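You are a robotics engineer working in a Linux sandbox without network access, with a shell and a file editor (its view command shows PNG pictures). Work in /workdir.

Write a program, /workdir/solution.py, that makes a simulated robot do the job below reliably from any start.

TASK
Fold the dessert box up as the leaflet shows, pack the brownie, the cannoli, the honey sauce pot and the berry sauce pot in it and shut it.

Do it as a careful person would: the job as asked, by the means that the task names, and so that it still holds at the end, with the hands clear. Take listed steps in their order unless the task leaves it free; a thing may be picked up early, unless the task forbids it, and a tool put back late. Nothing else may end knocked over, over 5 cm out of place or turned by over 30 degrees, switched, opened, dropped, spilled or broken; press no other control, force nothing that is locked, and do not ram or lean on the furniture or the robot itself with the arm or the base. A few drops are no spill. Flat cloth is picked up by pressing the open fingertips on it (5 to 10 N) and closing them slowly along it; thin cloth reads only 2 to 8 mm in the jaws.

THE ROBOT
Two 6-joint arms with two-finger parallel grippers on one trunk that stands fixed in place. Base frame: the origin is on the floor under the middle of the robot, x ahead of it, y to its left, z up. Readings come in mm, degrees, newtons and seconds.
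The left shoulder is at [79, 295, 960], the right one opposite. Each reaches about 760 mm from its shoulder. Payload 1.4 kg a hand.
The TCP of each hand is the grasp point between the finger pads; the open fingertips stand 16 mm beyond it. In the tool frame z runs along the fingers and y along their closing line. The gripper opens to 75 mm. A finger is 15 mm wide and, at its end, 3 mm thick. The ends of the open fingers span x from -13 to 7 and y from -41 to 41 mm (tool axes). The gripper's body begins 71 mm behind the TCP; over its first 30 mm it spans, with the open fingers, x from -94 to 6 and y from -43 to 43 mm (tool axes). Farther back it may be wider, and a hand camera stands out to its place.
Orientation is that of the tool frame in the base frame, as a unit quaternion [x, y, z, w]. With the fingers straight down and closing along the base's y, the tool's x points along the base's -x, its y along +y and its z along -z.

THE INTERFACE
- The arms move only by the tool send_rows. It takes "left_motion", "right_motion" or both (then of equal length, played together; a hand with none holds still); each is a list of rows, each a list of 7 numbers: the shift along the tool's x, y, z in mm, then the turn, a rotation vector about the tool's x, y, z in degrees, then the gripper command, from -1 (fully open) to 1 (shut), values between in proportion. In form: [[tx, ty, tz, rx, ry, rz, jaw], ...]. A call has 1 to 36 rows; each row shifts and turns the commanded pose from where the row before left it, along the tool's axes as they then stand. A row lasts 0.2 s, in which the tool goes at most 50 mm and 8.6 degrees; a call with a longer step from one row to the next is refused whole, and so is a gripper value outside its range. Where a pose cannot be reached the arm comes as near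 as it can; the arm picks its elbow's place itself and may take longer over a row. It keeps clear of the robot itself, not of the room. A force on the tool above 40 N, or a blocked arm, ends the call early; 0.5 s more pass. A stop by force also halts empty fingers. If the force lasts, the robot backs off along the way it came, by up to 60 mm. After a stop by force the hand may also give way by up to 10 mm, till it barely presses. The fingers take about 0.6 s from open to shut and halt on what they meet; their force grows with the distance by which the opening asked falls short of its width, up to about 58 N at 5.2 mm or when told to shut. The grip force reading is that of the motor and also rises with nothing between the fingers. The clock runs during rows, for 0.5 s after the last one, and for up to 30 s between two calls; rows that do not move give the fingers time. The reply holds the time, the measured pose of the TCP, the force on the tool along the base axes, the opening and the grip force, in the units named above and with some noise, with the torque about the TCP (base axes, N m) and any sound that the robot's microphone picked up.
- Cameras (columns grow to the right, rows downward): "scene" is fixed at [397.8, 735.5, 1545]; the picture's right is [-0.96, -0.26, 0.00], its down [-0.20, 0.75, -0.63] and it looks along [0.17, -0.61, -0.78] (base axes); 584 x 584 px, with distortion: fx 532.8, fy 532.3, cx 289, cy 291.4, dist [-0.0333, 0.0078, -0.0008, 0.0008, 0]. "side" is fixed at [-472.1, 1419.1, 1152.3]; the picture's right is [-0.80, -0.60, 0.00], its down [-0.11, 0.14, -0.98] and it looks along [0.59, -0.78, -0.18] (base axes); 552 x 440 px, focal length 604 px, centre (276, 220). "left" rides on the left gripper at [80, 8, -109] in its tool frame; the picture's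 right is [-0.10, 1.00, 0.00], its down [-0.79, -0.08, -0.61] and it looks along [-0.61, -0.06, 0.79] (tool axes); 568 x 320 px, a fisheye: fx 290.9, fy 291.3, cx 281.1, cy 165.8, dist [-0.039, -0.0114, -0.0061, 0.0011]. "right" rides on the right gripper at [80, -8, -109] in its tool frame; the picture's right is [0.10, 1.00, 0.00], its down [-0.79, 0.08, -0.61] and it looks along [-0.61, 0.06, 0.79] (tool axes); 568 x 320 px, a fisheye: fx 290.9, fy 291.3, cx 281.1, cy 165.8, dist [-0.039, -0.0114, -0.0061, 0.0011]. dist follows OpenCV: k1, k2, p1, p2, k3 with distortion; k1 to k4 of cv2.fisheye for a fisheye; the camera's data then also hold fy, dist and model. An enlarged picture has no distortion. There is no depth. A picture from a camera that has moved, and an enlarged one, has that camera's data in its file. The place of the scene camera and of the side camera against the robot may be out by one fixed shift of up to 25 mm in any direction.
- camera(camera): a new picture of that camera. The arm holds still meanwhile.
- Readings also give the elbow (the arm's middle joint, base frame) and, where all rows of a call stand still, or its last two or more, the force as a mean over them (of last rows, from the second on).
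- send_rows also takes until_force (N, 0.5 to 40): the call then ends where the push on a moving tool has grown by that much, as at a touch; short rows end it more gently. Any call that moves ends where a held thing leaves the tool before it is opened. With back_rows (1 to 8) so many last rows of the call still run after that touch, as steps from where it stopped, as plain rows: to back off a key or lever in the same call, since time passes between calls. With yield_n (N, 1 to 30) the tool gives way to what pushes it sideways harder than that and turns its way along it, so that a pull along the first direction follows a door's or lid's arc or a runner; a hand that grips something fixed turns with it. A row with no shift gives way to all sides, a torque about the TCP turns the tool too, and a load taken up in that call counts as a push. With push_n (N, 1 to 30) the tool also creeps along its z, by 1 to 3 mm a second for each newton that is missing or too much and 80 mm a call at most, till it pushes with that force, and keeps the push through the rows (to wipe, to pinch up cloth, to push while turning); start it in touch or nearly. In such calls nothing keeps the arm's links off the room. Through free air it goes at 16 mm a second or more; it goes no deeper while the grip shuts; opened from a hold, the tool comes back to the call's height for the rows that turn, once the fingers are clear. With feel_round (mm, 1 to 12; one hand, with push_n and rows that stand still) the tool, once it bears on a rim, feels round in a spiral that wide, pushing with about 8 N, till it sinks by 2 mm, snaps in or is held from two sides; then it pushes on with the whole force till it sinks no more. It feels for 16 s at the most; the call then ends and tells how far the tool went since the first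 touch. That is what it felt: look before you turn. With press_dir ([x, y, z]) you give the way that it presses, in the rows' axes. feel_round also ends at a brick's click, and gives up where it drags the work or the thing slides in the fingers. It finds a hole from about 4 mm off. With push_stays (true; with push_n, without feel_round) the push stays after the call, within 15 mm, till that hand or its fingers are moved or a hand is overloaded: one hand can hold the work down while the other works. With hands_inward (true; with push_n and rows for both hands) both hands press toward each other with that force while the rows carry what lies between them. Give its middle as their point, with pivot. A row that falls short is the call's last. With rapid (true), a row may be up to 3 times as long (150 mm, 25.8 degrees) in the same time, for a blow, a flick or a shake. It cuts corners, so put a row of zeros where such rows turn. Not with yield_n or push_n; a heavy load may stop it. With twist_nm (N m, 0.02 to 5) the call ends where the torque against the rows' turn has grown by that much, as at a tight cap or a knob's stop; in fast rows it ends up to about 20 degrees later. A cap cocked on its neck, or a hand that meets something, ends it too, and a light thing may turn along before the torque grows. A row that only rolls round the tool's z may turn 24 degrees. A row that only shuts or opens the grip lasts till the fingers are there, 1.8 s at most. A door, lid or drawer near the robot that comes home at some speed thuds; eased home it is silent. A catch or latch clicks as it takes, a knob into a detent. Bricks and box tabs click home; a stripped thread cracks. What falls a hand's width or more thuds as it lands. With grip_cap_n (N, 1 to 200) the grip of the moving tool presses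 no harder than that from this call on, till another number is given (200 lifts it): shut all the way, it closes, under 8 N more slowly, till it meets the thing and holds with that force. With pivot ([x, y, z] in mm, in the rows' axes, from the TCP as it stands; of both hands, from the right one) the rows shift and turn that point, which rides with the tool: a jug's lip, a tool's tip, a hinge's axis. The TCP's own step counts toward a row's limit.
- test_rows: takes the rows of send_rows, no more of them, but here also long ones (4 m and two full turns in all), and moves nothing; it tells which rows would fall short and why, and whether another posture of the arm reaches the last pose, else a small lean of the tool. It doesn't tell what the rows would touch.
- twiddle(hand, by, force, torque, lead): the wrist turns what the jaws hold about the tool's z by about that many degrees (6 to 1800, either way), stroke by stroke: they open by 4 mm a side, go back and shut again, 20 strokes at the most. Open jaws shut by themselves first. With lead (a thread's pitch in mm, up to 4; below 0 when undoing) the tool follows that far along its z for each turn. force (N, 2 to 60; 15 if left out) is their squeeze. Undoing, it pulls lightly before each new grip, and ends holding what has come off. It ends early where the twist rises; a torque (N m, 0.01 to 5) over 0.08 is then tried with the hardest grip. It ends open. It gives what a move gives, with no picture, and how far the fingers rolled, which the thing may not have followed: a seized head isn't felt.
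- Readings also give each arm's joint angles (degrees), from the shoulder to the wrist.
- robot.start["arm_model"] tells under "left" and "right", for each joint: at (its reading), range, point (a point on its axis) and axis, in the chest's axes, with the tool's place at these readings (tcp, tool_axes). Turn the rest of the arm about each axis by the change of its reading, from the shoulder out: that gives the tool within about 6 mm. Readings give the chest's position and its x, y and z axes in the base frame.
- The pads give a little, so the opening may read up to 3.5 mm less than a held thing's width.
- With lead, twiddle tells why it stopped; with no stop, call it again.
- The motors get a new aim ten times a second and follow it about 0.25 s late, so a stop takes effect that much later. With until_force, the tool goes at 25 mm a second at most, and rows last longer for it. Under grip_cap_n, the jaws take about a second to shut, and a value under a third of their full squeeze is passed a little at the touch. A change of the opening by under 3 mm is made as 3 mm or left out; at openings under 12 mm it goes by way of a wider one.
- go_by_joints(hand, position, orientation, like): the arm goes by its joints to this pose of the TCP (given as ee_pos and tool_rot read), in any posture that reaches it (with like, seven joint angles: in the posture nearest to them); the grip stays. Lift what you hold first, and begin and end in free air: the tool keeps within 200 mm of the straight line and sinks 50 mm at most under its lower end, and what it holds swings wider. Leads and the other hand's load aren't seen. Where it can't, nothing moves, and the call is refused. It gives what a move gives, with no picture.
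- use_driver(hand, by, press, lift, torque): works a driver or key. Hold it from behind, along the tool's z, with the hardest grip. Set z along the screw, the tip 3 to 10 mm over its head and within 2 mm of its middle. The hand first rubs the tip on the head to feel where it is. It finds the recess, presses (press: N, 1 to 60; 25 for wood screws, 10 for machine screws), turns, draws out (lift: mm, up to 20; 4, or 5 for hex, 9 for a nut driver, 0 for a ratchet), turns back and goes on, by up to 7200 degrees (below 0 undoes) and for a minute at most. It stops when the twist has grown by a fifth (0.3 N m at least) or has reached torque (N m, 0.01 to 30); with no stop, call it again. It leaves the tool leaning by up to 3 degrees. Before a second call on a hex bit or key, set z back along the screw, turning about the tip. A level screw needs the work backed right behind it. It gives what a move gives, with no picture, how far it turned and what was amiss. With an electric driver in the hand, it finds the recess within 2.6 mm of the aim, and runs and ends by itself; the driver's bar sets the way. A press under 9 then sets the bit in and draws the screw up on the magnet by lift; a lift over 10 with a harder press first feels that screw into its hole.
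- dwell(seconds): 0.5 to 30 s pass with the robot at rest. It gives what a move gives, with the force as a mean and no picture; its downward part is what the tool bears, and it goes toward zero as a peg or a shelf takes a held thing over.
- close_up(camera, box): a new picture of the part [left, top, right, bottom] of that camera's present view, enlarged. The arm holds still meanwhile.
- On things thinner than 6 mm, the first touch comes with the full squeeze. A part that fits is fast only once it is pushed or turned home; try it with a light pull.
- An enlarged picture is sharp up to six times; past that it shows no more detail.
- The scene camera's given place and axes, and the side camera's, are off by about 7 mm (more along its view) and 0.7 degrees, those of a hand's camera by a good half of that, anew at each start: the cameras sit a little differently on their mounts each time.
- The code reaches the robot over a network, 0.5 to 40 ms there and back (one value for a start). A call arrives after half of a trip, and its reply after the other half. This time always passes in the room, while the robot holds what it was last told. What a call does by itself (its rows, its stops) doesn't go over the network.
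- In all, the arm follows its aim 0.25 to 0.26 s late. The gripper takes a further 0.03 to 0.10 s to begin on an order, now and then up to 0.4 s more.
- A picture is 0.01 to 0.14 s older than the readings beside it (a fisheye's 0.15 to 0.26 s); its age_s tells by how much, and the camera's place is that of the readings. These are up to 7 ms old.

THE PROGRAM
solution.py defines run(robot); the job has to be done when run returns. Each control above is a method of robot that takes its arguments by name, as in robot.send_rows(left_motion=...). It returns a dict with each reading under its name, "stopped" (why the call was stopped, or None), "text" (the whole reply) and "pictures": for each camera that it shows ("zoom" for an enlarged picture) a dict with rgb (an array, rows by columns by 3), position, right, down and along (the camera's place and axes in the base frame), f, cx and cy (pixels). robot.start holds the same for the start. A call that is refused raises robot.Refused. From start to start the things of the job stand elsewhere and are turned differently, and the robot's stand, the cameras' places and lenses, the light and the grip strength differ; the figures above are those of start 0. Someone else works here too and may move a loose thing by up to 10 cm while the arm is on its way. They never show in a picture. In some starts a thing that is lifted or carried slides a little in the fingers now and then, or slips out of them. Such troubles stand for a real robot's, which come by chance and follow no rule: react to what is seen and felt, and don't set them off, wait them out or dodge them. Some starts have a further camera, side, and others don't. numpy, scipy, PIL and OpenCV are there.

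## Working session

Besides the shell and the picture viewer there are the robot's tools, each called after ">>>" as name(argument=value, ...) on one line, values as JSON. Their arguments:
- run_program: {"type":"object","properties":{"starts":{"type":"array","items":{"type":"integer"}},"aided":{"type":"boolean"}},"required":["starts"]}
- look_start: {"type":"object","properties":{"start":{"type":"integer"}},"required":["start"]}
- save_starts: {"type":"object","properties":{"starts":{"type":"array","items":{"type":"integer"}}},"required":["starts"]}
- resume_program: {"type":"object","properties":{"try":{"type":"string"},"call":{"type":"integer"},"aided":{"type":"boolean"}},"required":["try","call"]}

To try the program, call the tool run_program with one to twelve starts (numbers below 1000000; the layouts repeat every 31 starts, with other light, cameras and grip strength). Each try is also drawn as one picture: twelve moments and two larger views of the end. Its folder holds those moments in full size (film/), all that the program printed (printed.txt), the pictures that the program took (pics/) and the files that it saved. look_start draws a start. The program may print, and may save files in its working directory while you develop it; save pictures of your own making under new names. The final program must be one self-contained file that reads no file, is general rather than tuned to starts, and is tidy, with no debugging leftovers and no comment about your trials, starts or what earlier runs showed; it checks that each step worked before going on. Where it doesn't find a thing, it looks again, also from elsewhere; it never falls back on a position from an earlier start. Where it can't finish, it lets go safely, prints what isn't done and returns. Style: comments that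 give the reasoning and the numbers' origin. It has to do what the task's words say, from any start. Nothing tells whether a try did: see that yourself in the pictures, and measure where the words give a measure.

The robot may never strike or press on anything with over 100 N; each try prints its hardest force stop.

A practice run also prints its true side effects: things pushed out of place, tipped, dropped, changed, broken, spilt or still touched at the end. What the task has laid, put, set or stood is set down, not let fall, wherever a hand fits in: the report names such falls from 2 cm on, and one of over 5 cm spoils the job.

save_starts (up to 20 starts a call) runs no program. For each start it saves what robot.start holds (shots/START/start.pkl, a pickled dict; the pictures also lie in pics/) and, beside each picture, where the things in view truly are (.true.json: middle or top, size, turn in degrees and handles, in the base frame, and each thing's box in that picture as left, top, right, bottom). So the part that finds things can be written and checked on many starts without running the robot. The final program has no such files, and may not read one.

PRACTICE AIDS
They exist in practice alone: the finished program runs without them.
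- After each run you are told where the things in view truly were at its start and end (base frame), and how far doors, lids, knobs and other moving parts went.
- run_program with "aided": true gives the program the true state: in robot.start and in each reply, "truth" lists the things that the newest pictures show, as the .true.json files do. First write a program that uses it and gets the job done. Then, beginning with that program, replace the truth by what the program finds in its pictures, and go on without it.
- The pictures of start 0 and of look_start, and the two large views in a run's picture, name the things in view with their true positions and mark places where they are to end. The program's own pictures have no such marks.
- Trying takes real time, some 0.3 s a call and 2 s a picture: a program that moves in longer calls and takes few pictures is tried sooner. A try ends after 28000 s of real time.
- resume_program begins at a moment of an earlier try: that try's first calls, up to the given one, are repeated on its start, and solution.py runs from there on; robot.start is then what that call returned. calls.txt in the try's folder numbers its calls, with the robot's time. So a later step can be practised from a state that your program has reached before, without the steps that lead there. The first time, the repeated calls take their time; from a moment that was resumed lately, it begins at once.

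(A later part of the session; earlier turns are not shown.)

```bash
cd /workdir; cat dev/c4_paths.py
```

```text
# ---------------------------------------------------------------- the paths of the fingers

# A crease yields from about 14 degrees on, at 0.1 (ears) to 0.3 N m (walls, lid). Held for 5 s or
# more, it springs back to about 0.55 of the angle, so a right angle takes bending to 160.
# Most paths come in parts, between which the readings are looked at. Points and forces are in
# the box frame; an option is a choice of posture that does not change what the card feels.

class Grip:
    """A pinch on the front wall, or on the finished right wall, by which the box is held and slid."""

    def __init__(self, arm, wall, side, along, at, height=30):
        self.arm, self.wall, self.side, self.along, self.at, self.height = arm, wall, side, along, at, height

    def pose(self, box, angle=90, press=0, lift=0):
        """With the front wall at `angle`; `lift` raises this wall, tipping the box on its far edge."""
        force = -press * Z
        if self.wall == 'front':
            W = rot(Y, angle - 90)
            R = W @ rot(X, self.along) @ astride(-X, 0, self.side)
            p = np.array([-64, self.at, CARD / 2]) + W @ (self.height * Z)
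            return box.pose(p + [128 - np.sqrt(128 ** 2 - lift ** 2), 0, lift], R, 0, None, force)
        # The moment moves the centre of pressure 60 mm in, or the left side would stand free.
        W, foot = rot(X, lift / 8), np.array([0, -104, 0])
        p = foot + W @ (np.array([self.at, -100, self.height]) - foot)
        R = W @ rot(Y, -self.along) @ astride(-Y, 0, -1)
        return box(p), box.R @ R, 0, np.r_[box.R @ force, box.R @ (-60 * press * X)]

    def approach(self, box):
        """Above the wall, astride it, and shut. A wall that leans out is taken more upright than it
        stands, so that the lower finger scoops it up."""
        angle = box.angles['front'] if self.wall == 'front' else 90
        shut = self.pose(box, min(90, angle + 24))
        p = self.pose(box, min(90, angle + 8))[0] if angle < 70 else self.pose(box, min(90, angle))[0]
        around = p, shut[1], 50 if angle < 70 else 38, NO_FORCE
        return [drawn_back(around, 65), around, shut]

    def locate(self, box):
        """The box where the hand says that it is."""
        p, R = self.arm.pose()
        normal = box.R[:, 0 if self.wall == 'front' else 1]
        felt = R[:, 1] * np.sign(R[:, 1] @ normal)
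        yaw = box.place[2] + (azimuth(felt) - azimuth(normal) + 180) % 360 - 180
        if self.wall == 'front':
            box = box.folded({'front': 90 - np.degrees(np.arcsin(felt[2]))})
        shift = p - self.pose(box.at((0, 0, yaw)), box.angles['front'])[0]
        return box.at((*shift[:2], yaw))


def grips(arm, wall):
    """Pinches that lean the hand away from the other one; the front wall's middle has a notch."""
    if wall == 'right':
        return [(abs(a - 35) / 10 + abs(x + 20) / 20, Grip(arm, wall, -1, a, x, 33))
                for a in (25, 35, 45) for x in (-15, -25, -35)]
    return [(abs(a - 25) / 10 + abs(y - 35) / 10, Grip(arm, wall, k, -arm.side * a, arm.side * y, 33))
            for k in (1, -1) for a in (0, 15, 25, 35, -15) for y in (35, 50, 65)]


def stroke(box, out, option, thumb, angle, gap, press=0, jaw=None):
    """One finger, the thumb, stands by a crease, and the other beyond the flat panel's edge. As the
    hand rolls about the thumb by `angle`, that finger takes the edge up with it. The hand also pulls
    a little inwards, which keeps the thumb from creeping onto the panel."""
    return box.pose(thumb, astride(out, -angle, *option), gap, -out, -press * (Z + 0.18 * out), jaw)


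def stroke_path(box, out, thumb, top, option):
    at = partial(stroke, box, out, option)
    return [at(thumb + 45 * Z, -3, 75), at(thumb, -3, 75, 20), at(thumb, top, 60, 20)]


def swing_parts(box, option):
    """Pinch the raised tuck flap and swing it up and over: lid and back wall follow as one plate."""
    def at(plate, flap, force=0, gap=0, shift=0):
        p = np.array([64 + shift, 40, CARD / 2]) + rot(-Y, plate) @ (189.5 * X) + rot(-Y, flap) @ (22 * X)
        return box.pose(p, astride(X, 90 - flap, *option), gap, None, rot(-Y, plate) @ (force * Z))
    now = box.angles['back']
    around = at(now, np.interp(now, [0, 20, 95], [90, 100, 148]), gap=66, shift=8)
    up = [at(a, np.interp(a, [0, 20, 95], [90, 100, 148]), 1.6) for a in (10, 20, 35, 50, 65, 80, 95) if a > now]
    return [[drawn_back(around, 60)], [around], [at(now, np.interp(now, [0, 20, 95], [90, 100, 148]))], up,
            [at(80, 140, 1), at(65, 128), at(52, 116)]]


def over_parts(box, option):
    """The leading finger of the open hand pushes that plate upright by its top, then slides down to
    the back wall and bends it over. It comes down late, so that the push never has over 3 N along
    the table: more would turn the blank about the holding finger."""
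    side, along, tilt = option
    R, hinge, now = rot(X, along) @ astride(X, tilt, side), np.array([64, 40, CARD / 2]), box.angles['back']

    def at(angle, radius, force=0, out=0, up=0):
        return box.pose(hinge + rot(-Y, angle) @ [radius, 0, -4 - out] + up * Z, R, 75, -X, rot(-Y, angle) @ (force * Z))

    def top(angle, force=0, out=0, up=-34):
        return box.pose(hinge + rot(-Y, angle) @ (190 * X) + [9 + out, 0, up], R, 75, -X, -force * X)
    start = min(now, 88)
    return [[top(start, 0, 27, 70)], [top(start, 0, 27), top(start, 1)],
            [top(a, 1.5) for a in (60, 75, 90) if a > start] + [at(100, 145, 1.5), at(108, 120, 1.7)],
            [at(120, 105, 2)], [at(134, 75, 3.5)], [at(143, 54, 7)], [at(157, 54, 9)], [at(157, 54, 9)],
            [at(135, 54, 4), at(110, 54, 1), at(95, 54, 0, 15), at(90, 60, 0, 35, 70)]]


def hold_path(box, option):
    """Press the card on the table with the shut fingers; partly along them, as the wrist is weak across them."""
    point, towards, tilt, roll = option
    point, R = np.array([*point, CARD]), leaning(towards, tilt, roll)
    return [box.pose(point + 45 * Z, R, 0), box.pose(point, R, 0, None, 18 * unit(0.4 * R[:, 2] - 0.6 * Z))]


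def ear_parts(box, arm, wall, option):
    """The shut fingers push an ear in, to 160 degrees: it comes to rest at 95 and creeps on to 82."""
    side, end, ear = arm.side, 1 if wall == 'back' else -1, '%s %s ear' % (arm.name, wall)
    first, last, tilt, roll, last_roll = option

    def at(angle, force, out=0, y=141):
        bent, t = box.folded({ear: angle, wall: min(box.angles[wall], 90)} if angle > 0 else {ear: angle}), np.clip(angle / 150, 0, 1)
        p = box.local(bent.on(ear, [end * 88, side * (134 if angle > 30 else y), -5 - out]))
        R = leaning(side * (first + t * (last - first)), tilt, side * (roll + t * (last_roll - roll)))
        return box.pose(p, R, 0, None, box.R.T @ bent.frame(ear)[0] @ (force * Z))
    # A back ear has been bent backwards, so the fingers begin beyond its whole length. In front,
    # their shanks lead their tips.
    behind, most = (at(0, 0, 66, 131), 160) if wall == 'back' else (at(0, 0, 20), 152)
    return [[drawn_back(behind, 55)], [behind], [at(0, 0, 15, 134), at(0, 0.5), at(25, 1)], [at(50, 1.2), at(75, 1.2)],
            [at(95, 1.2), at(115, 1.2)], [at(135, 1.5), at(most, 1.8)], [at(most, 1.8)],
            [at(130, 1), at(100, 0), at(75, 0), at(65, 0, 25)]]


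def sweep_parts(box, arm, option):
    """The shut fingers go under the side flap, lift it by its end and bend it over the ears. They
    follow the curve that the three creases take by themselves, or the flap would slide off them."""
    out, side = arm.side * Y, arm.side

    def at(z, y):
        return box.pose([-15, side * y, z], astride(out, 50, *option), 0)

    def on(outer, inner, tilt, radius=57, force=2.0):
        """On the inner wall; both angles are from the table."""
        W, V = rot(cross(out, Z), outer), rot(cross(out, Z), inner)
        p = np.array([-15, side * 103, CARD / 2]) + W @ (65 * out) + V @ (radius * out - 4 * Z)
        return box.pose(p, astride(out, tilt, *option), 0, None, V @ (force * Z))
    return [[at(30, 275)], [at(13, 262), at(11, 226)], [on(12, 17, 50, force=1)], [on(30, 36, 50, force=1.3)],
            [on(52, 58, 50, force=1), on(72, 83, 50, force=1.5)], [on(90, 112, 50), on(90, 135, 48, 54)],
            [on(90, 165, 42, 52, 2.5)], [on(90, 197, 36, 50, 3)],
            [on(88, 160, 42, 52, 1), on(70, 125, 46, 54, 0), at(125, 160), at(150, 200)]]


def roll_parts(box, arm, option):
    """The leading finger of the open hand rolls the inner wall over the ears and down, while the
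    trailing one keeps the outer wall upright; then the jaws shut on the double wall."""
    out, side, (along, first_along, x) = arm.side * Y, arm.side, option

    def on(outer, inner, tilt, gap=75, force=0.0, off=0, up=0):
        W, V = rot(cross(out, Z), outer), rot(cross(out, Z), inner)
        p = np.array([x, side * 103, CARD / 2 + up]) + W @ (65 * out) + V @ (52 * out - (6 + off) * Z)
        R = rot(Y, -np.interp(tilt, [0, 40], [along, first_along])) @ astride(out, tilt, side)
        return box.pose(p, R, gap, -out, V @ (force * Z))

    def at(z, tilt, gap, inward, down, t=1.0, jaw=None):
        """By the trailing finger. The hand lies flatter as it sinks, to bring its palm over the fold."""
        R = rot(Y, -np.interp(tilt, [3, 40], [along + t * (42 - along), first_along])) @ astride(out, tilt, side)
        return box.pose([x + t * (36 - x), side * 105, z], R, gap, out, [0, -side * inward, -down], jaw)
    if box.angles[arm.name + ' inner'] < 30:
        upright = [[on(68, 125, 40, force=1.5), on(86, 160, 38, force=2)], [on(90, 184, 24, 70, 2.5)]]
    else:       # once rolled, the inner wall no longer brings the outer one up: it would jam on the ears
        upright = [[on(68, 125, 40), at(44, 40, 66, 7, 0, 0)], [at(48, 22, 64, 7, 0, 0)]]
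    return [[on(45, 95, 40, off=20, up=30)], [on(45, 95, 40, off=10)], *upright,
            [at(55, 3, 58, 6, 2, 0), at(48, 0, 56, 6, 5, 0.2), at(42, -2, 52, 6, 6, 0.4), at(33, -3, 46, 6, 5, 0.7),
             at(22, -4, 38, 5, 3), at(16, -4, 32, 4, 1)],
            [at(15, -4, 20, 2, -1), at(15, -1, 9, 1, -3, jaw=0)]]


def palm(box, arm, y, force, tilt, gap, up=0):
    """With the fingers astride the double wall at y, the edge of the hand's body presses on its top."""
    R = rot(Y, -48) @ astride(arm.side * Y, tilt, arm.side)
    edge, force = R @ [6, 0, -87], force * unit(0.45 * R[:, 2] - 0.55 * Z)
    tips = np.array([40, arm.side * y - 0.5 * edge[1], 69 + up - edge[2]])
    return box(tips), box.R @ R, gap, np.r_[box.R @ force, box.R @ cross(edge, force)]


def lean_parts(box, option):
    """The shut fingers push the lid back to 32 degrees; it rests at about 18."""
    def at(lid, force=0.0, off=0):
        p = box.local(box.folded({'lid': lid, 'back': 90}).on('lid', [128 + 70, 66, CARD + 3 + off]))
        return box.pose(p, leaning(*option), 0, None, rot(-Y, lid) @ (force * X))
    return [[drawn_back(at(0, 0, 25), 50)], [at(0, 0, 15)], [at(0), at(-16, 3.5)], [at(-30, 4)], [at(-32, 4)],
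            [at(-18, 1), at(-8, 0, 15), drawn_back(at(0, 0, 25), 50)]]


def wing_parts(box, arm, option):
    """The far finger brings a wing round to the front, and the jaws pinch it flat on the lid: it
    comes to rest at about 102. The lid gives forward by 12 degrees on the way, and is held
    forward in the pinch, which takes out its backward lean."""
    side, name, (tilt, aside) = arm.side, arm.name + ' wing', option

    def at(wing, lid, gap, force=0.0, off=0, depth=42, height=58, turned=0.0, back=91, jaw=None):
        bent = box.folded({name: wing, 'lid': lid, 'back': back})
        p = box.local(bent.on(name, [128 + height, side * (92 + depth), -off]))
        R = rot(Z, -side * turned * aside) @ rot(X, -side * tilt) @ astride(-X, 0, -side)
        return box.pose(p, R, gap, -X, force * (box.R.T @ bent.frame(name)[0] @ Z), jaw)
    now, lid = min(box.angles[name], 0), box.angles['lid']
    rest, held = 0.75 * lid, np.clip(-lid, 0, 12)
    behind = at(now, lid, 50, off=32, turned=1, back=box.angles['back'] - 3)
    return [[drawn_back(behind, 60)], [behind], [at(now, lid, 50, 1, 8, turned=1), at(20, rest + 11, 50, 2.2, 6, turned=1)],
            [at(45, rest + 13, 50, 3.5, 4, turned=1)], [at(70, rest + 8, 54, 4.5, 3, turned=0.5), at(95, rest, 54, 5, 2)],
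            [at(115, rest - 2, 44, 5, 1, 38, 55), at(135, rest - 2, 32, 3, 0, 33, 52)],
            [at(155, rest, 20, 1, 0, 27, 48), at(178, rest, 6, 0, 0, 24, 46, jaw=0)],
            [at(178, held, 6, -0.4 * held, 0, 24, 46, jaw=0)],
            [at(150, 0, 45, 0, 0, 27, 46), at(120, 0, 65, 0, 0, 30, 46), at(100, 0, 70, 0, 8, 34, 46),
             at(95, 0, 70, 0, 55, 34, 46)]]


def on_flap(box, lid, flap, depth, off):
    """A point before the tuck flap's outer face, `depth` from its crease, in the box frame."""
    return box.local(box.folded({'lid': lid, 'flap': flap, 'back': 90}).on('flap', [254 + depth, 0, -off]))


def lower_parts(box, towards):
    """A fingertip at the root of the tuck flap brings the lid down to 68 degrees; it rests at 38.
    It pushes mostly towards the lid's hinge, which keeps it from sliding and the box in place."""
    def at(lid, flap, off=0, inward=0.0, onward=0.0):
        return box.pose(on_flap(box, lid, flap, 15, 4 + off), leaning(towards, 40), 0, None,
                        rot(-Y, lid + 8) @ [-onward, 0, -inward])
    lid, flap = box.angles['lid'], box.angles['flap']
    way = [(14, 74, 0, 4, 1.5), (26, 74, 0, 4, 2), (38, 74, 0, 4, 2), (50, 72, 0, 3.5, 2), (60, 72, 0, 3, 2), (68, 72, 0, 3, 2)]
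    return [[at(lid, flap, 40)], [at(lid, flap, 14)],
            [at(lid, flap), at(lid + 3, 70, 0, 3, 0.5)] + [at(*v) for v in way if v[0] > lid + 3],
            [at(60, 68, 0, 2, 1), at(48, 68, 0, 1, 0.5), at(42, 68, 8), at(35, 68, 30)]]


def back_stop(box, option, off=0, force=0.0, up=0):
    """The shut fingers stand behind the back wall, touching it at its middle."""
    R, balls = leaning(*option), hand_balls(0, -1)
    centres = np.array([65.4, 0, 42]) + balls[:, :3] @ R.T
    behind_wall = (centres[:, 2] - balls[:, 3] / 2 < 66) & (centres[:, 1] > -104)
    depth = np.where(behind_wall, 65.4 + balls[:, 3] - centres[:, 0], -99)
    first = depth.argmax()
    return box.pose([65.4 + depth[first] + off, -centres[first, 1] - 5, 42 + up], R, 0, None, -force * X)


def shut_parts(box, option):
    """The near pad folds the tuck flap under to 115 degrees, leads it in behind the front wall,
    and the far fingertip presses the lid home."""
    def hand(tilt):
        return rot(-Y, tilt) @ rot(X, option[1]) @ astride(-X, 0, option[0])

    def at(lid, flap, inward=0.0, onward=0.0, off=0, tilt=30):
        return box.pose(on_flap(box, lid, flap, 40, off), hand(tilt), 55, -X, rot(-Y, lid + 17) @ [-onward, 0, -inward])

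    def top(lid, force, up=0, tilt=12):
        return box.pose(np.array([64, 0, 65.4 + up]) + rot(-Y, lid) @ [3, 0, 75], hand(tilt), 75, X, -force * Z)
    lid, flap = box.angles['lid'], box.angles['flap']
    return [[at(lid, flap, off=55)], [at(lid, flap, off=16)], [at(lid, flap), at(lid, 80, 2.5)], [at(lid + 2, 98, 5)],
            [at(lid + 4, 115, 8)], [at(lid + 6, 115, 8, 0.5)], [at(56, 115, 8, 1)], [at(63, 115, 8, 1.5)],
            [at(69, 112, 7.5, 2, tilt=27)], [top(70, 3, tilt=17), top(72, 3)], [top(82, 6), top(90, 14)],
            [top(90, 0), top(90, 0, 60)]]
```

```bash
cd /workdir; cat dev/c0_core.py
```

```text
"""Fold the dessert box, pack it and shut it.

Lengths are in mm, angles in degrees and forces in N. The arms are soft and their readings some
degrees off, so they are first calibrated against the flat blank, and forces are made by aiming
beyond the goal. The box is too light to stay put: one hand holds it while the other folds, and
it is slid to wherever both reach best. After each fold, a model of the box is fitted to the
pictures, and a fold that has not taken is made again.
"""
import re
from collections import namedtuple
from functools import partial
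from itertools import product

import cv2
import numpy as np
from scipy.ndimage import map_coordinates
from scipy.optimize import least_squares
from scipy.sparse.csgraph import dijkstra
from scipy.spatial.distance import cdist

X, Y, Z = np.eye(3)
SIDES = {'left': 1, 'right': -1}
TABLE = 740.0      # height of the table top; the hands are calibrated against what lies on it
CARD = 2.8         # thickness of the board


class Failed(Exception):
    """A step could not be brought to its end."""


# ---------------------------------------------------------------- geometry

def unit(v):
    v = np.asarray(v, float)
    return v / np.linalg.norm(v)


def cross(a, b):
    a, b = np.asarray(a, float), np.asarray(b, float)
    return a[..., [1, 2, 0]] * b[..., [2, 0, 1]] - a[..., [2, 0, 1]] * b[..., [1, 2, 0]]


def turn(w):
    """Rotation matrix of a rotation vector in degrees."""
    return cv2.Rodrigues(np.radians(np.asarray(w, float)))[0]


def rot(axis, deg):
    return turn(unit(axis) * deg)


def rotvec(R):
    """Rotation vector in degrees of a rotation matrix."""
    v = np.array([R[2, 1] - R[1, 2], R[0, 2] - R[2, 0], R[1, 0] - R[0, 1]]) / 2
    s, c = np.sqrt(v @ v), (np.trace(R) - 1) / 2
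    if s < 1e-6:
        return np.degrees(v if c > 0 else cv2.Rodrigues(R)[0].ravel())
    return np.degrees(v * np.arctan2(s, c) / s)


def from_quat(q):
    x, y, z, w = unit(q)
    return np.array([[1 - 2 * (y * y + z * z), 2 * (x * y - z * w), 2 * (x * z + y * w)],
                     [2 * (x * y + z * w), 1 - 2 * (x * x + z * z), 2 * (y * z - x * w)],
                     [2 * (x * z - y * w), 2 * (y * z + x * w), 1 - 2 * (x * x + y * y)]])


def axes(z, x):
    """Tool orientation with the fingers along z and their straight edge towards x."""
    z, x = unit(z), np.asarray(x, float)
    x = unit(x - z * (x @ z))
    return np.column_stack([x, cross(z, x), z])


def sin(deg):
    return np.sin(np.radians(deg))


def cos(deg):
    return np.cos(np.radians(deg))


def azimuth(v):
    return np.degrees(np.arctan2(v[1], v[0]))


DOWN = axes(-Z, -X)


def leaning(towards, tilt, roll=0):
    """Tool orientation whose fingers point down and by `tilt` to this azimuth; unrolled, the
    camera is on the side that the fingers point away from."""
    return rot(Z, towards) @ rot(Y, -tilt) @ rot(Z, roll) @ DOWN


def astride(out, tilt, side, along=0):
    """Tool orientation whose jaws close in the upright plane through `out`. The fingers point
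    down, by `tilt` against `out` and by `along` out of that plane; `side` is that of the camera."""
    axis = cross(Z, out)
    return rot(axis, tilt) @ rot(out, along) @ axes(-Z, side * axis)


# ---------------------------------------------------------------- arms

JOINTS = [0, 1, 3, 4, 5, 6]     # the readings list seven joints, of which the third is fixed
TIP = 16.0                      # the fingertips stand this far beyond the TCP
# A joint rests short of its aim by friction / stiffness (degrees); the aim leads it by as much.
SLACK = np.array([0.3, 1.6, 0.95, 1.2, 0.95, 1.0])
# Stiffness of the joints (N m / rad), from how far they give under a known push.
STIFF = np.array([80, 80, 80, 10, 10, 10.0])
MOST_LEAD = 135, 17.5   # mm, degrees; from 150 and 20 on, the robot takes the arm for blocked
NO_FORCE = np.zeros(6)
FLEX = 0.1      # the links give by this share more, which the motors' readings do not show
# Unknown errors of an arm and their likely size: six joint zeros (degrees), shift (mm) and turn
# of the whole arm against the table, shift and turn of the camera on its mount.
ERRORS = np.array([2, 2, 2, 3, 3, 3, 15, 15, 10, .7, .7, 2, 3, 3, 3, .4, .4, .4])
MIDDLE = np.array([400, 100, TABLE])    # the point that this turn is about


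class Arm:
    """Kinematics of one arm. Poses are those of the point midway between the fingertips."""

    def __init__(self, name, start):
        self.name, self.side = name, SIDES[name]
        model = start['arm_model'][name]
        chest, origin = np.array(start['chest axes']).T, np.array(start['chest position'])
        self.at = np.array(model['at'])[JOINTS]
        self.limits = np.array(model['range'])[JOINTS]
        self.points = np.array(model['point'])[JOINTS] @ chest.T + origin
        self.axes = np.array([unit(chest @ a) for a in np.array(model['axis'])[JOINTS]])
        tool = chest @ np.array(model['tool_axes']).T
        self.R0 = axes(tool[:, 2], tool[:, 0])
        self.p0 = chest @ model['tcp'] + origin + TIP * self.R0[:, 2]
        self.errors = np.zeros(len(ERRORS))
        self.read(start)
        camera, (p, R) = View(start['pictures'][name]), self.reading
        self.mount = R.T @ (camera.p - p), R.T @ camera.R
        self.aim = self.reading         # the commanded pose, which the rows shift and turn
        self.goal = self.q.copy()       # where the joints are meant to be
        self.way = np.zeros(6)          # the way each joint last went
        self.trim = np.zeros(6)         # what the readings have shown to be missing in the aim
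        self.force = np.zeros(6)
        self.gap = self.width
        self.lost = False               # whether the robot has changed the commanded pose
        self.load = np.zeros((0, 4))    # balls that fill what the hand carries

    def read(self, reply):
        R = from_quat(reply[self.name + '_tool_rot'])
        self.reading = np.array(reply[self.name + '_ee_pos']) + TIP * R[:, 2], R
        self.q = np.array(reply[self.name + '_joint angles'], float)[JOINTS]
        self.width = reply[self.name + '_grip_width']
        self.felt = np.array(reply[self.name + '_force'])

    def chain(self, q):
        """Pose as the robot reckons it, with each joint's place and axis."""
        R, t = np.eye(3), np.zeros(3)
        P, A = np.zeros((6, 3)), np.zeros((6, 3))
        for i in range(6):
            P[i], A[i] = R @ self.points[i] + t, R @ self.axes[i]
            R = R @ turn(self.axes[i] * (q[i] - self.at[i]))
            t = P[i] - R @ self.points[i]
        return R @ self.p0 + t, R @ self.R0, P, A

    def true(self, q, errors=None):
        """The same with the calibrated errors put in."""
        e = self.errors if errors is None else errors
        p, R, P, A = self.chain(q + e[:6])
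        W = turn(e[9:12])
        shift = MIDDLE + e[6:9] - W @ MIDDLE
        return W @ p + shift, W @ R, P @ W.T + shift, A @ W.T

    def pose(self):
        return self.true(self.q - FLEX * self.lead(self.q, self.force))[:2]

    def missing(self):
        """The further force that would bring the fingertips from where they are to their goal."""
        p, _, P, A = self.true(self.goal)
        J = cross(A, p - P).T
        return np.linalg.solve(J / (1000 * STIFF) @ J.T + 0.3 * np.eye(3), p - self.pose()[0])

    def solve(self, p, R, q, errors=None):
        """Joint readings that put the fingertips at (p, R), or None if out of range."""
        q = np.array(q, float)
        for _ in range(25):
            p0, R0, P, A = self.true(q, errors)
            miss = np.r_[p - p0, 200 * np.radians(rotvec(R @ R0.T))]
            if np.abs(miss).max() < 0.05:
                return q
            J = np.vstack([cross(A, p0 - P).T, 200 * A.T])
            step = np.degrees(np.linalg.solve(J.T @ J + 25 * np.eye(6), J.T @ miss))
            q = np.clip(q + step * min(1, 25 / np.abs(step).max()), *self.limits.T)
        return None

    def room(self, q):
        """Degrees left to the nearest joint limit; the stretched elbow counts as one."""
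        return min((q - self.limits[:, 0]).min(), (self.limits[:, 1] - q).min(), q[2] - 22)

    def lead(self, q, force):
        """How far the aim must lie beyond the joints for the fingertips to exert this force (N) and
        moment (N mm)."""
        p, _, P, A = self.true(q)
        return np.degrees((cross(A, p - P) @ force[:3] + A @ force[3:]) / 1000 / STIFF)

    def trace(self, path, speed):
        """Joint goals, one for each row, through the poses (p, R[, gap[, force]]) of a path."""
        q, gap, force = self.goal, self.gap, self.force
        p, R = self.true(q)[:2]
        steps = []
        for pose in path:
            p1, R1 = np.asarray(pose[0], float), pose[1]
            gap1 = gap if len(pose) < 3 or pose[2] is None else pose[2]
            force1 = np.r_[pose[3] if len(pose) > 3 else [], np.zeros(6)][:6]
            w = rotvec(R1 @ R.T)
            n = int(np.ceil(max(np.linalg.norm(p1 - p) / (0.2 * speed), np.linalg.norm(w) / min(7, speed / 12),
                                np.linalg.norm((force1 - force)[:3]) / 5, 1e-6)))
            for t in np.arange(1, n + 1) / n:
                q = self.solve(p + t * (p1 - p), turn(t * w) @ R, q)
                if q is None:
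                    raise Failed('the %s arm does not reach %s' % (self.name, np.round(p1)))
                steps.append((q, gap1, force + t * (force1 - force)))
            p, R, gap, force = p1, R1, gap1, force1
        return self.eased(steps)

    def eased(self, steps):
        """A joint that is stopped short coasts on through its friction; so a long last step comes in three."""
        (q0, _, force0), (q, gap, force) = ([(self.goal, None, self.force)] + steps)[-2:]
        shares = (0.55, 0.85, 1) if np.abs(q - q0)[:3].max() > 1.2 else (1,)
        return steps[:-1] + [(q0 + t * (q - q0), gap, force0 + t * (force - force0)) for t in shares]

    def rows(self, steps):
        """Rows that lead the joints to these goals against their friction."""
        rows = []
        for q, gap, force in steps:
            change = q - self.goal
            way = np.where(np.abs(change) > 0.08, np.sign(change), self.way)
            self.trim[way != self.way] = 0
            self.goal, self.way, self.gap, self.force = q, way, gap, force
            lead, (p, R) = (1 + FLEX) * self.lead(q, force), self.chain(q)[:2]
            for share in np.arange(1, 0, -0.03):
                aim = q + way * SLACK + self.trim + share * lead
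                p1, R1 = self.chain(np.clip(aim, self.limits[:, 0] + 2, self.limits[:, 1] - 2))[:2]
                if np.linalg.norm(p1 - p) < MOST_LEAD[0] and np.linalg.norm(rotvec(R1 @ R.T)) < MOST_LEAD[1]:
                    break
            p, R = self.aim
            shift, w = (p1 - TIP * R1[:, 2]) - (p - TIP * R[:, 2]), rotvec(R.T @ R1)
            n = int(np.ceil(max(np.linalg.norm(shift) / 49, np.linalg.norm(w) / 8.5, 1e-6)))
            for i in range(n):
                rows.append([float(v) for v in (*(R @ turn(w * i / n)).T @ shift / n, *w / n,
                                                np.clip(1 - gap / 37.5, -1, 1))])
            self.aim = p1, R1
        return rows


class Rig:
    """The robot: moves the arms along paths and takes pictures."""

    def __init__(self, robot):
        self.robot = robot
        self.left, self.right = Arm('left', robot.start), Arm('right', robot.start)
        self.arms = (self.left, self.right)
        self.reply = robot.start
        self.clicks = 0

    def other(self, arm):
        return self.right if arm is self.left else self.left

    def send(self, steps, persist=False, **options):
        """Play steps (joint goals, gap, force) for the arms given. With `persist`, go on after the
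        jolt of card that snaps through, which the robot feels as a blow."""
        count = max(map(len, steps.values()))
        steps = {arm: s + s[-1:] * (count - len(s)) for arm, s in steps.items()}
        done = resumed = 0
        while done < count:
            rows, index = {arm: [] for arm in steps}, []
            while done + len(set(index)) < count and len(index) < 32:
                i = done + len(set(index))
                new = {arm: arm.rows([s[i]]) for arm, s in steps.items()}
                most = max(map(len, new.values()))
                for arm, r in new.items():
                    rows[arm] += r + [[0.0] * 6 + r[-1][6:]] * (most - len(r))
                index += [i] * most
            before = {arm: arm.reading for arm in self.arms}
            self.reply = self.robot.send_rows(**{a.name + '_motion': r for a, r in rows.items()}, **options)
            text, stopped = self.reply['text'], self.reply['stopped']
            self.clicks += text.count('click')
            for arm in self.arms:
                arm.read(self.reply)
            done = index[-1] + 1
            short = [arm for arm in rows if arm.name + ' hand out of reach' in text]
            if not stopped and not short:
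                continue
            meant = {arm: (arm.goal, arm.gap, arm.force) for arm in self.arms}
            for arm in self.arms if stopped else short:     # the measured pose has become the commanded one
                arm.aim, arm.goal, arm.lost = arm.reading if arm in rows else before[arm], arm.q.copy(), True
                arm.way, arm.trim, arm.force = np.zeros(6), np.zeros(6), np.zeros(6)
            row = re.search(r'row (\d+).*(left the tool%s)' % ('|passed its limit' if persist else ''), stopped or '')
            if not row or resumed > 3 or any(len(arm.load) for arm in rows):
                raise Failed(stopped or 'out of reach')
            # Card that slides out of the jaws is no fault. Go on from that row; the stop has let
            # both hands go slack, so build their forces up anew.
            done = min(index[min(int(row[1]), len(index)) - 1], count - 1)
            steps = {**{arm: [m] * count for arm, m in meant.items() if m[2].any()}, **steps}
            n = int(max(np.linalg.norm(s[done][2][:3]) for s in steps.values()) / 4) + 1
            steps = {arm: [(*s[done][:2], s[done][2] * (i + 1) / n) for i in range(n)] + s[done + 1:]
                     for arm, s in steps.items()}
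            count, done, resumed = n + count - done - 1, 0, resumed + 1

    def regain(self, arm):
        """Command the pose that the hand has, so that the commanded pose is known again."""
        reply, name = self.reply, arm.name
        try:
            self.reply = self.robot.go_by_joints(hand=name, position=reply[name + '_ee_pos'],
                                                 orientation=reply[name + '_tool_rot'],
                                                 like=reply[name + '_joint angles'])
        except self.robot.Refused:
            return
        arm.aim, arm.goal, arm.way, arm.lost = arm.reading, arm.q.copy(), np.zeros(6), False
        arm.read(self.reply)

    def move(self, paths, speed=200, wait=0, **options):
        """Play a path for each of the arms given; wait adds rows at rest."""
        steps = {arm: arm.trace(path, speed) for arm, path in paths.items()}
        self.send({arm: s + s[-1:] * wait for arm, s in steps.items()}, **options)

    def dwell(self, seconds):
        self.reply = self.robot.dwell(seconds=seconds)
        for arm in self.arms:
            arm.read(self.reply)

    def push(self, arm, paths, speed=100, most=26):
        """Play paths against a spring: each makes up for the force that the last one lacked."""
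        extra = np.zeros(6)
        for path in paths:
            path = [(p, R, gap, force + extra) for p, R, gap, force in path]
            path = [(p, R, gap, force * min(1, most / (np.linalg.norm(force[:3]) + 1e-6))) for p, R, gap, force in path]
            self.move({arm: path}, speed)
            extra[:3] += 0.7 * arm.missing()

    def swing(self, arm, goals, gap=None, wait=0):
        """Go through these joint readings in straight lines in joint space."""
        line = [arm.goal]
        for q in goals:
            n = 1
            while True:     # as few rows as keep each within the robot's limits
                leg = [line[-1] + (q - line[-1]) * t for t in np.arange(n + 1) / n]
                poses = [arm.chain(v)[:2] for v in leg]
                worst = max(max(np.linalg.norm(b[0] - a[0]) / 45, np.linalg.norm(rotvec(b[1] @ a[1].T)) / 8)
                            for a, b in zip(poses, poses[1:]))
                if worst <= 1:
                    break
                n = max(n + 1, int(n * worst))
            line += leg[1:]
        steps = arm.eased([(v, arm.gap if gap is None else gap, NO_FORCE) for v in line[1:]])
        self.send({arm: steps + steps[-1:] * wait})

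    def settle(self, arm, within=2):
        """Work the joints that rest off their goal closer to it. Only for a hand in free air."""
        for _ in range(3):
            if np.linalg.norm(arm.true(arm.goal)[0] - arm.pose()[0]) < within:
                return
            miss = arm.goal - arm.q
            way = np.where(np.abs(miss) > 0.15, np.sign(miss), arm.way)
            arm.trim = np.clip(np.where(way == arm.way, arm.trim + 0.8 * miss, 0), -1.5, 1.5)
            arm.way = way
            self.send({arm: [(arm.goal, arm.gap, arm.force)]})

    def let_go(self, arm, gap, back=70):
        """Open the jaws, creeping back meanwhile so that they come off the card, and draw away."""
        p, R = arm.true(arm.goal)[:2]
        for far in (back, 0.7 * back, 0.4 * back, 4):       # as far as the arm can
            try:
                steps = arm.trace([(p - d * R[:, 2], R, gap) for d in (1, 2, 3, 4, far)], 150)
            except Failed:
                continue
            return self.send({arm: steps})
        raise Failed('the %s hand cannot draw back' % arm.name)

    def look(self, arm):
        """A picture from this hand's camera, with what is needed to place it."""
        return hand_view(arm, self.robot.camera(camera=arm.name)['pictures'][arm.name])


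# ---------------------------------------------------------------- cameras

class View:
    """A picture with the place of its camera; the columns of R are right, down and along."""

    def __init__(self, picture):
        self.rgb = picture['rgb']
        self.p = np.array(picture['position'], float)
        self.R = np.column_stack([picture[k] for k in ('right', 'down', 'along')]).astype(float)
        self.f = np.array([picture['f'], picture.get('fy', picture['f'])])
        self.centre = np.array([picture['cx'], picture['cy']])
        self.dist = picture.get('dist')
        self.fisheye = picture.get('model') == 'fisheye'
        self.smooth = cv2.GaussianBlur(self.rgb.astype(np.float32), (0, 0), 0.7)

    def project(self, points, place=None):
        p, R = place or (self.p, self.R)
        x, y, z = np.moveaxis((points - p) @ R, -1, 0)
        k = self.dist
        if self.fisheye:
            r = np.hypot(x, y) + 1e-9
            t = np.arctan2(r, z)
            t2 = np.minimum(t, 1.3) ** 2
            s = t * (1 + t2 * (k[0] + t2 * (k[1] + t2 * (k[2] + t2 * k[3])))) / r
            a, b = x * s, y * s
        else:
            z = np.maximum(z, 1e-3)
            a, b = x / z, y / z
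            if k is not None:
                r2 = np.minimum(a * a + b * b, 1.5)
                g = 1 + r2 * (k[0] + r2 * (k[1] + r2 * k[4]))
                a, b = (a * g + 2 * k[2] * a * b + k[3] * (r2 + 2 * a * a),
                        b * g + k[2] * (r2 + 2 * b * b) + 2 * k[3] * a * b)
        return np.stack([a, b], -1) * self.f + self.centre

    def inside(self, pixels, margin=3):
        size = np.array(self.rgb.shape[1::-1])
        return ((pixels > margin) & (pixels < size - 1 - margin)).all(-1)

    def colours(self, pixels):
        return np.stack([map_coordinates(self.smooth[..., k], [pixels[..., 1], pixels[..., 0]], order=1)
                         for k in range(3)], -1)


def hand_view(arm, picture):
    view = View(picture)
    R = view.R @ arm.mount[1].T      # the camera's given place tells where the hand was read to be
    view.name, view.arm = arm.name, arm
    view.q = arm.solve(view.p - R @ arm.mount[0], R, arm.q, np.zeros(len(ERRORS)))
    if view.q is None:
        view.q = arm.q.copy()
    view.p, view.R = camera_place(view, arm.errors)
    return view


def camera_place(view, errors):
    p, R = view.arm.true(view.q, errors)[:2]
    return p + R @ (view.arm.mount[0] + errors[12:15]), R @ turn(errors[15:18]) @ view.arm.mount[1]


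# ---------------------------------------------------------------- clearance

def hand_balls(gap, side):
    """Balls (x, y, z, radius) that fill the hand, from the fingertips, in tool axes."""
    balls = []
    for s in (-1, 1):
        y = gap / 2
        balls += [(x, s * (y + dy), z, r) for x, dy, z, r in (
            (4, 2, -2, 2.5), (-3, 2, -2, 2.5), (3, 3, -14, 4), (-14, 3, -14, 4), (1, 5, -30, 6), (-13, 5, -30, 6),
            (-27, 5, -30, 6), (-1, 9, -47, 8), (-21, 9, -47, 8), (-41, 9, -47, 8),
            (-5, 14, -67, 12), (-31, 14, -67, 12), (-57, 14, -69, 12), (-84, 14, -74, 10))]
        balls += [(x, s * 30, -93, 15) for x in (-8, -44, -80)]
    balls += [(-8, 0, -93, 15), (-88, 0, -103, 20), (-44, 0, -120, 31), (-44, 0, -155, 31),
              (10, 4 * side, -148, 7), (35, 5 * side, -146, 7), (60, 6 * side, -143, 7), (90, 8 * side, -138, 21)]
    return np.array(balls, float)


def arm_balls(arm, q, gap):
    """Centres and radii of balls that fill the hand and the arm. The forearm is cranked at the elbow."""
    p, R, P, A = arm.true(q)
    hand = np.vstack([hand_balls(gap, arm.side), arm.load])
    wrist = P[4] + A[4] * ((P[5] - P[4]) @ A[4])     # where the last two axes meet
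    crank = P[2] + 62 * unit(cross(P[3] - P[2], A[2]))
    link = [(wrist, 33), (wrist + 1.2 * (P[4] - wrist), 33), (P[3] + 12 * A[3], 35), (P[3] - 12 * A[3], 35)]
    link += [(P[3] + t * (crank - P[3]), 30 + 10 * t) for t in (0.17, 0.34, 0.51, 0.68, 0.85)] + [((P[2] + crank) / 2, 55)]
    link += [(P[2] + t * (P[1] - P[2]), 38) for t in (0.1, 0.3, 0.5, 0.7)]
    return (np.vstack([hand[:, :3] @ R.T + p, [c for c, _ in link]]), np.r_[hand[:, 3], [r for _, r in link]])
```

```bash
cd /workdir; sed -n 262,318p dev/c6_job.py; cat dev/c3_plan.py
```

```text
            self.travel(left, above[0])
            self.move({left: around}, 100)
            self.move({left: pinch}, 60, wait=3, grip_cap_n=200)
            if not 1 < left.width < 7:
                raise Failed('the pinch has missed the tuck flap')
            self.move({left: up}, 150)
            self.dwell(3)
            self.move({left: down}, 170)
            self.let_go(left, 60, 75)
            self.expect({'back': 44, 'flap': 62})
            self.sense(['back', 'flap'])
        parts = over_parts(self.box, over)
        self.travel(left, parts[0][0])
        self.move({left: parts[1] + parts[2]}, 150)
        self.push(left, parts[3:8], 120, 18)
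        self.dwell(13)
        self.move({left: parts[8]}, 150)
        self.let_go(right, 0, 60)
        self.expect({'back': 100, 'left back ear': -42, 'right back ear': -42})

    # ------------------------------------------------------------ the side walls

    def holder(self, arm):
        """The hand and the wall that hold the box while this arm works on its own side."""
        return self.other(arm), 'front' if arm is self.right else 'right'

    def plan_ear(self, arm, wall, box, beside):
        if wall == 'front':
            options = [(abs(roll) / 30 + abs(last + 80) / 10, (-65, last, tilt, roll, roll + more))
                       for roll in (0, 30, -30, 60) for more in (30, 0) for tilt in (25, 35) for last in (-80, -60)]
        else:
            options = enumerate([(-80, -20, 50, 90, 90), (-80, -20, 58, 90, 60), (-80, -35, 58, 90, 90), (-80, -20, 50, 90, 60),
                                 (-80, 0, 50, 90, 30), (-65, -20, 50, 90, 60)])
        box = box.folded({'front': 85})
        return self.choose(arm, options, lambda o: ends(ear_parts(box, arm, wall, o))[:-2], beside, [box], UPPER + ['back'])

    def plan_sweep(self, arm, box, beside):
        options = [(abs(abs(a) - 10) / 10, (k, a)) for k in (1, -1) for a in (0, 10, -10, 20, -20, 30, -30)]

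        def path(option):
            parts = sweep_parts(box, arm, option)
            return [parts[1][0]] + ends(parts)[:-1]
        return self.choose(arm, options, path, beside, [box.folded({'back': 88})], UPPER)

    def arrange_for_flap(self, arm, angle):
        def work(box, beside):
            plans = [self.plan_sweep(arm, box, beside)]
            for wall in ('back', 'front'):
                if plans[-1].score > -30 and box.angles['%s %s ear' % (arm.name, wall)] < 75:
                    plans.append(self.plan_ear(arm, wall, box, beside))
            return together(*plans)
        self.arrange(FOR_FLAP[arm.name], work, *self.holder(arm), angle)

    def fold_ear(self, arm, wall):
        """A loose front wall is held at 85 meanwhile: upright, its ear would wedge on the side flap."""
        self.arrange_for_flap(arm, 90 if self.locked else 85)
        above, behind, *push, away = ear_parts(self.box, arm, wall, self.best(self.plan_ear(arm, wall, self.box, self.beside(arm))))


# ---------------------------------------------------------------- planning

ARM_GAP = 22    # the robot's own check between the arms is this much wider than my balls at worst
AMPLE = 20      # more clearance than this counts no more
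Plan = namedtuple('Plan', 'score option sweep')


class Sweep:
    """All the balls of an arm along its way, given as (joint readings, gap, force) steps."""

    def __init__(self, arm, steps):
        def balls(poses):
            each = [arm_balls(arm, *pose) for pose in poses]
            return np.vstack([b[0] for b in each]), np.concatenate([b[1] for b in each])
        self.arm, self.steps = arm, steps
        real = [step[:2] for step in steps]
        aimed = [(q + arm.lead(q, force), gap) for q, gap, force in steps if force.any()]
        self.centres, self.radii = balls(real)
        self.claimed = balls(real + aimed) if aimed else (self.centres, self.radii)     # the robot checks the aims
        self.room = min(arm.room(q) for q, _ in real + aimed)

    def to_arm(self, other):
        (a, r), (b, s) = self.claimed, other.claimed
        return (cdist(a, b) - r[:, None] - s).min() - ARM_GAP

    def to_box(self, box, panels=PANELS, thicker=0):
        """Clearance from these panels; balls up to radius `thicker` (the fingers' ends) may touch."""
        use = self.radii > thicker
        return (box.distance(self.centres[use], panels) - self.radii[use]).min()

    def to_room(self, table, above=0):
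        """Clearance of the hand's body from the table top, and of all from the things on it and
        from the robot's own shelf (x under 160, z from 800 to 865)."""
        x, _, z = self.centres.T
        shelf = np.hypot(np.maximum(x - 160, 0), np.maximum(np.abs(z - 832) - 33, 0)) - 17
        top = np.where((self.radii > 9) | (above > 0), z - TABLE - above - 5, np.inf)
        things = table.clearance(self.centres) + 5 if table else np.inf
        return (np.minimum(np.minimum(shelf, top), things) - self.radii).min()


def resting(arm):
    return Sweep(arm, [(arm.goal, arm.gap, arm.force)])


def together(*plans):
    """Several plans of one arm as one."""
    score = min(plan.score for plan in plans)
    if score == -np.inf:
        return Plan(score, None, None)
    steps = [step for plan in plans for step in plan.sweep.steps]
    return Plan(score, [plan.option for plan in plans], Sweep(plans[0].sweep.arm, steps))


def reach(arm, p, R):
    """Joint readings for a pose, or None."""
    away = p - arm.points[0]
    for roll in (50, -50):
        seed = np.array([0, 30, 85, 60, 90, roll], float)
        seed[0] = arm.at[0] + np.sign(arm.axes[0, 2]) * (azimuth(away) - azimuth(arm.points[3] - arm.points[0]))
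        q = arm.solve(p, R, seed)
        if q is not None:
            return q


def follow(arm, path, q=None):
    """Steps (joint readings, gap, force) at the poses of a path, or None where one is out of reach."""
    steps = []
    for p, R, gap, force in path:
        q = reach(arm, p, R) if q is None else arm.solve(p, R, q)
        if q is None:
            return None
        steps.append((q, gap, force))
    return steps


def ends(parts):
    return [part[-1] for part in parts]


def drawn_back(step, by):
    """The same step of a path, farther back along the fingers."""
    p, R, gap, _ = step
    return p - by * R[:, 2], R, gap, NO_FORCE


def parked(arm):
    """A pose out of the other arm's way and out of the view of the box."""
    return np.array([270, arm.side * 430, TABLE + 200]), rot(Z, arm.side * 20) @ DOWN


class Planner(Rig):
    """Chooses postures, ways through the air and places for the box."""

    def __init__(self, robot):
        super().__init__(robot)
        self.box = self.table = self.grip = None

    def busy(self, arm):
        return arm.force.any() or len(arm.load) or self.grip and self.grip.arm is arm

    def choose(self, arm, options, path, beside=None, boxes=(), panels=PANELS, things=True):
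        """The best of these (price, option) pairs: its path keeps farthest from the joints' limits,
        the room, the other arm (`beside`) and these panels of the boxes. A score of 0 means just clear."""
        best = Plan(-np.inf, None, None)
        for price, option in sorted(options, key=lambda pair: pair[0]):
            if AMPLE - price <= best.score:
                break
            steps = follow(arm, path(option))
            if steps is None:
                continue
            sweep = Sweep(arm, steps)
            score = min(AMPLE, 2 * (sweep.room - 6), sweep.to_room(things and self.table))
            if beside and score - price > best.score:
                score = min(score, sweep.to_arm(beside))
            for box in boxes:
                if score - price > best.score:
                    score = min(score, sweep.to_box(box, panels, 4) + (10 if len(boxes) == 1 else 0))
            if score - price > best.score:
                best = Plan(score - price, option, sweep)
        return best

    def site(self, liked, rate):
        """The best place for the box near the liked one, and the option that `rate` gave there.
        The box stays where it is if that will do."""
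        stride = np.array([15, 20, 6])
        places = np.array([self.box.place] + [liked + stride * v for v in product(range(-4, 7), range(-6, 10), range(-5, 6))])
        price = 0.7 * np.linalg.norm((places - liked) / stride, axis=1)
        price[0] = -8
        hope, enough = np.full(len(places), 12.0), 12.0
        best, rated = (-np.inf, None, None), 0
        while rated < 60:
            i = (hope - price).argmax()
            if hope[i] - price[i] <= best[0] + 1:
                break
            score, option = self.table.room_for(self.box.at(places[i])) - 10, None
            steep = 25
            if score - price[i] > best[0] + 1 and score > -12:
                reached, option = rate(self.box.at(places[i]))
                steep = steep if score < reached else 8
                score, rated = min(score, enough, max(reached, -30)), rated + 1
                if reached > -30 and score - price[i] > best[0]:
                    best = score - price[i], places[i], option
            # A place is hardly much better than its neighbour, which spares rating most of them.
            hope = np.minimum(hope, score + steep * np.linalg.norm((places - places[i]) / stride, axis=1))
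            hope[i] = -np.inf
        if best[1] is None:
            raise Failed('no place for the box is in reach')
        return best[1:]

    def route(self, place):
        """The box on its way to a place: straight there, or in a bow that keeps it off the other things."""
        def way(bow):
            return [self.box.at(self.box.place + t * (place - self.box.place) + 4 * t * (1 - t) * bow)
                    for t in np.linspace(0, 1, 9)]

        def merit(bow):
            return min(15, *map(self.table.room_for, way(bow)[1:-1])) - 0.03 * np.linalg.norm(bow)
        bows = [np.array(v) for v in product((0, -25, 25), (0, 30, 60), (0, -10, 10))]
        return way(bows[0] if merit(bows[0]) == 15 else max(bows, key=merit))

    def travel(self, arm, pose, wait=0):
        """Bring a hand through free air to a pose, round the box and the other arm."""
        gap = pose[2] if len(pose) > 2 else arm.gap
        q, idle = reach(arm, *pose[:2]), self.other(arm)
        if q is None:
            raise Failed('the %s arm does not reach %s' % (arm.name, np.round(pose[0])))
        if not self.busy(idle) and Sweep(arm, [(q, gap, NO_FORCE)]).to_arm(resting(idle)) < 10:
            self.park(idle)
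        other = resting(idle)
        if arm.lost:
            self.regain(arm)

        def clearance(q):
            sweep = Sweep(arm, [(q, g, NO_FORCE) for g in {arm.gap, gap}])
            return min(sweep.to_arm(other) + 15, sweep.to_box(self.box), sweep.to_room(self.table, 20) + 15)
        nodes = [arm.goal, q, reach(arm, *parked(arm))]
        for end in nodes[:2]:
            p, R = arm.true(end)[:2]
            home, aside = unit((arm.points[0] - p) * [1, 1, 0]), arm.side * Y
            for shift in (-70 * R[:, 2], 70 * Z, 150 * Z, 100 * Z + 90 * home, 190 * Z + 90 * home,
                          100 * Z + 130 * aside, 130 * aside + 60 * home):
                nodes.append(arm.solve(p + shift, R, end))
        nodes = [n for n in nodes if n is not None]
        slack = [min(25, clearance(n)) for n in nodes[:2]] + [25] * len(nodes)
        length = cdist(*[np.array(nodes) * [8, 7, 5, 3, 3, 2]] * 2)     # roughly mm at the hand
        cost, checked = length + 30, set()
        while True:     # shortest route; its legs are looked at only when they are wanted
            before = dijkstra(cost, indices=1, return_predecessors=True)[1]
            route = [0]
            while route[-1] != 1:
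                route.append(before[route[-1]])
            legs = [leg for leg in zip(route, route[1:]) if leg not in checked]
            if not legs:
                break
            for i, j in legs:
                t = np.linspace(0, 1, int(length[i, j] / 25) + 3)[1:-1]
                wanted = np.minimum(22, np.interp(t, [0, 0.3, 0.7, 1], [slack[i], 22, 22, slack[j]])) - 3
                line = nodes[i] + t[:, None] * (nodes[j] - nodes[i])
                short = max(w - clearance(v) for w, v in zip(wanted, line))
                cost[i, j] = cost[j, i] = length[i, j] + 30 + 100 * max(short, 0)
                checked |= {(i, j), (j, i)}
        self.swing(arm, [nodes[i] for i in route[1:]], gap, wait)

    def park(self, arm):
        if np.linalg.norm(arm.true(arm.goal)[0] - parked(arm)[0]) > 5:
            self.travel(arm, parked(arm))
```

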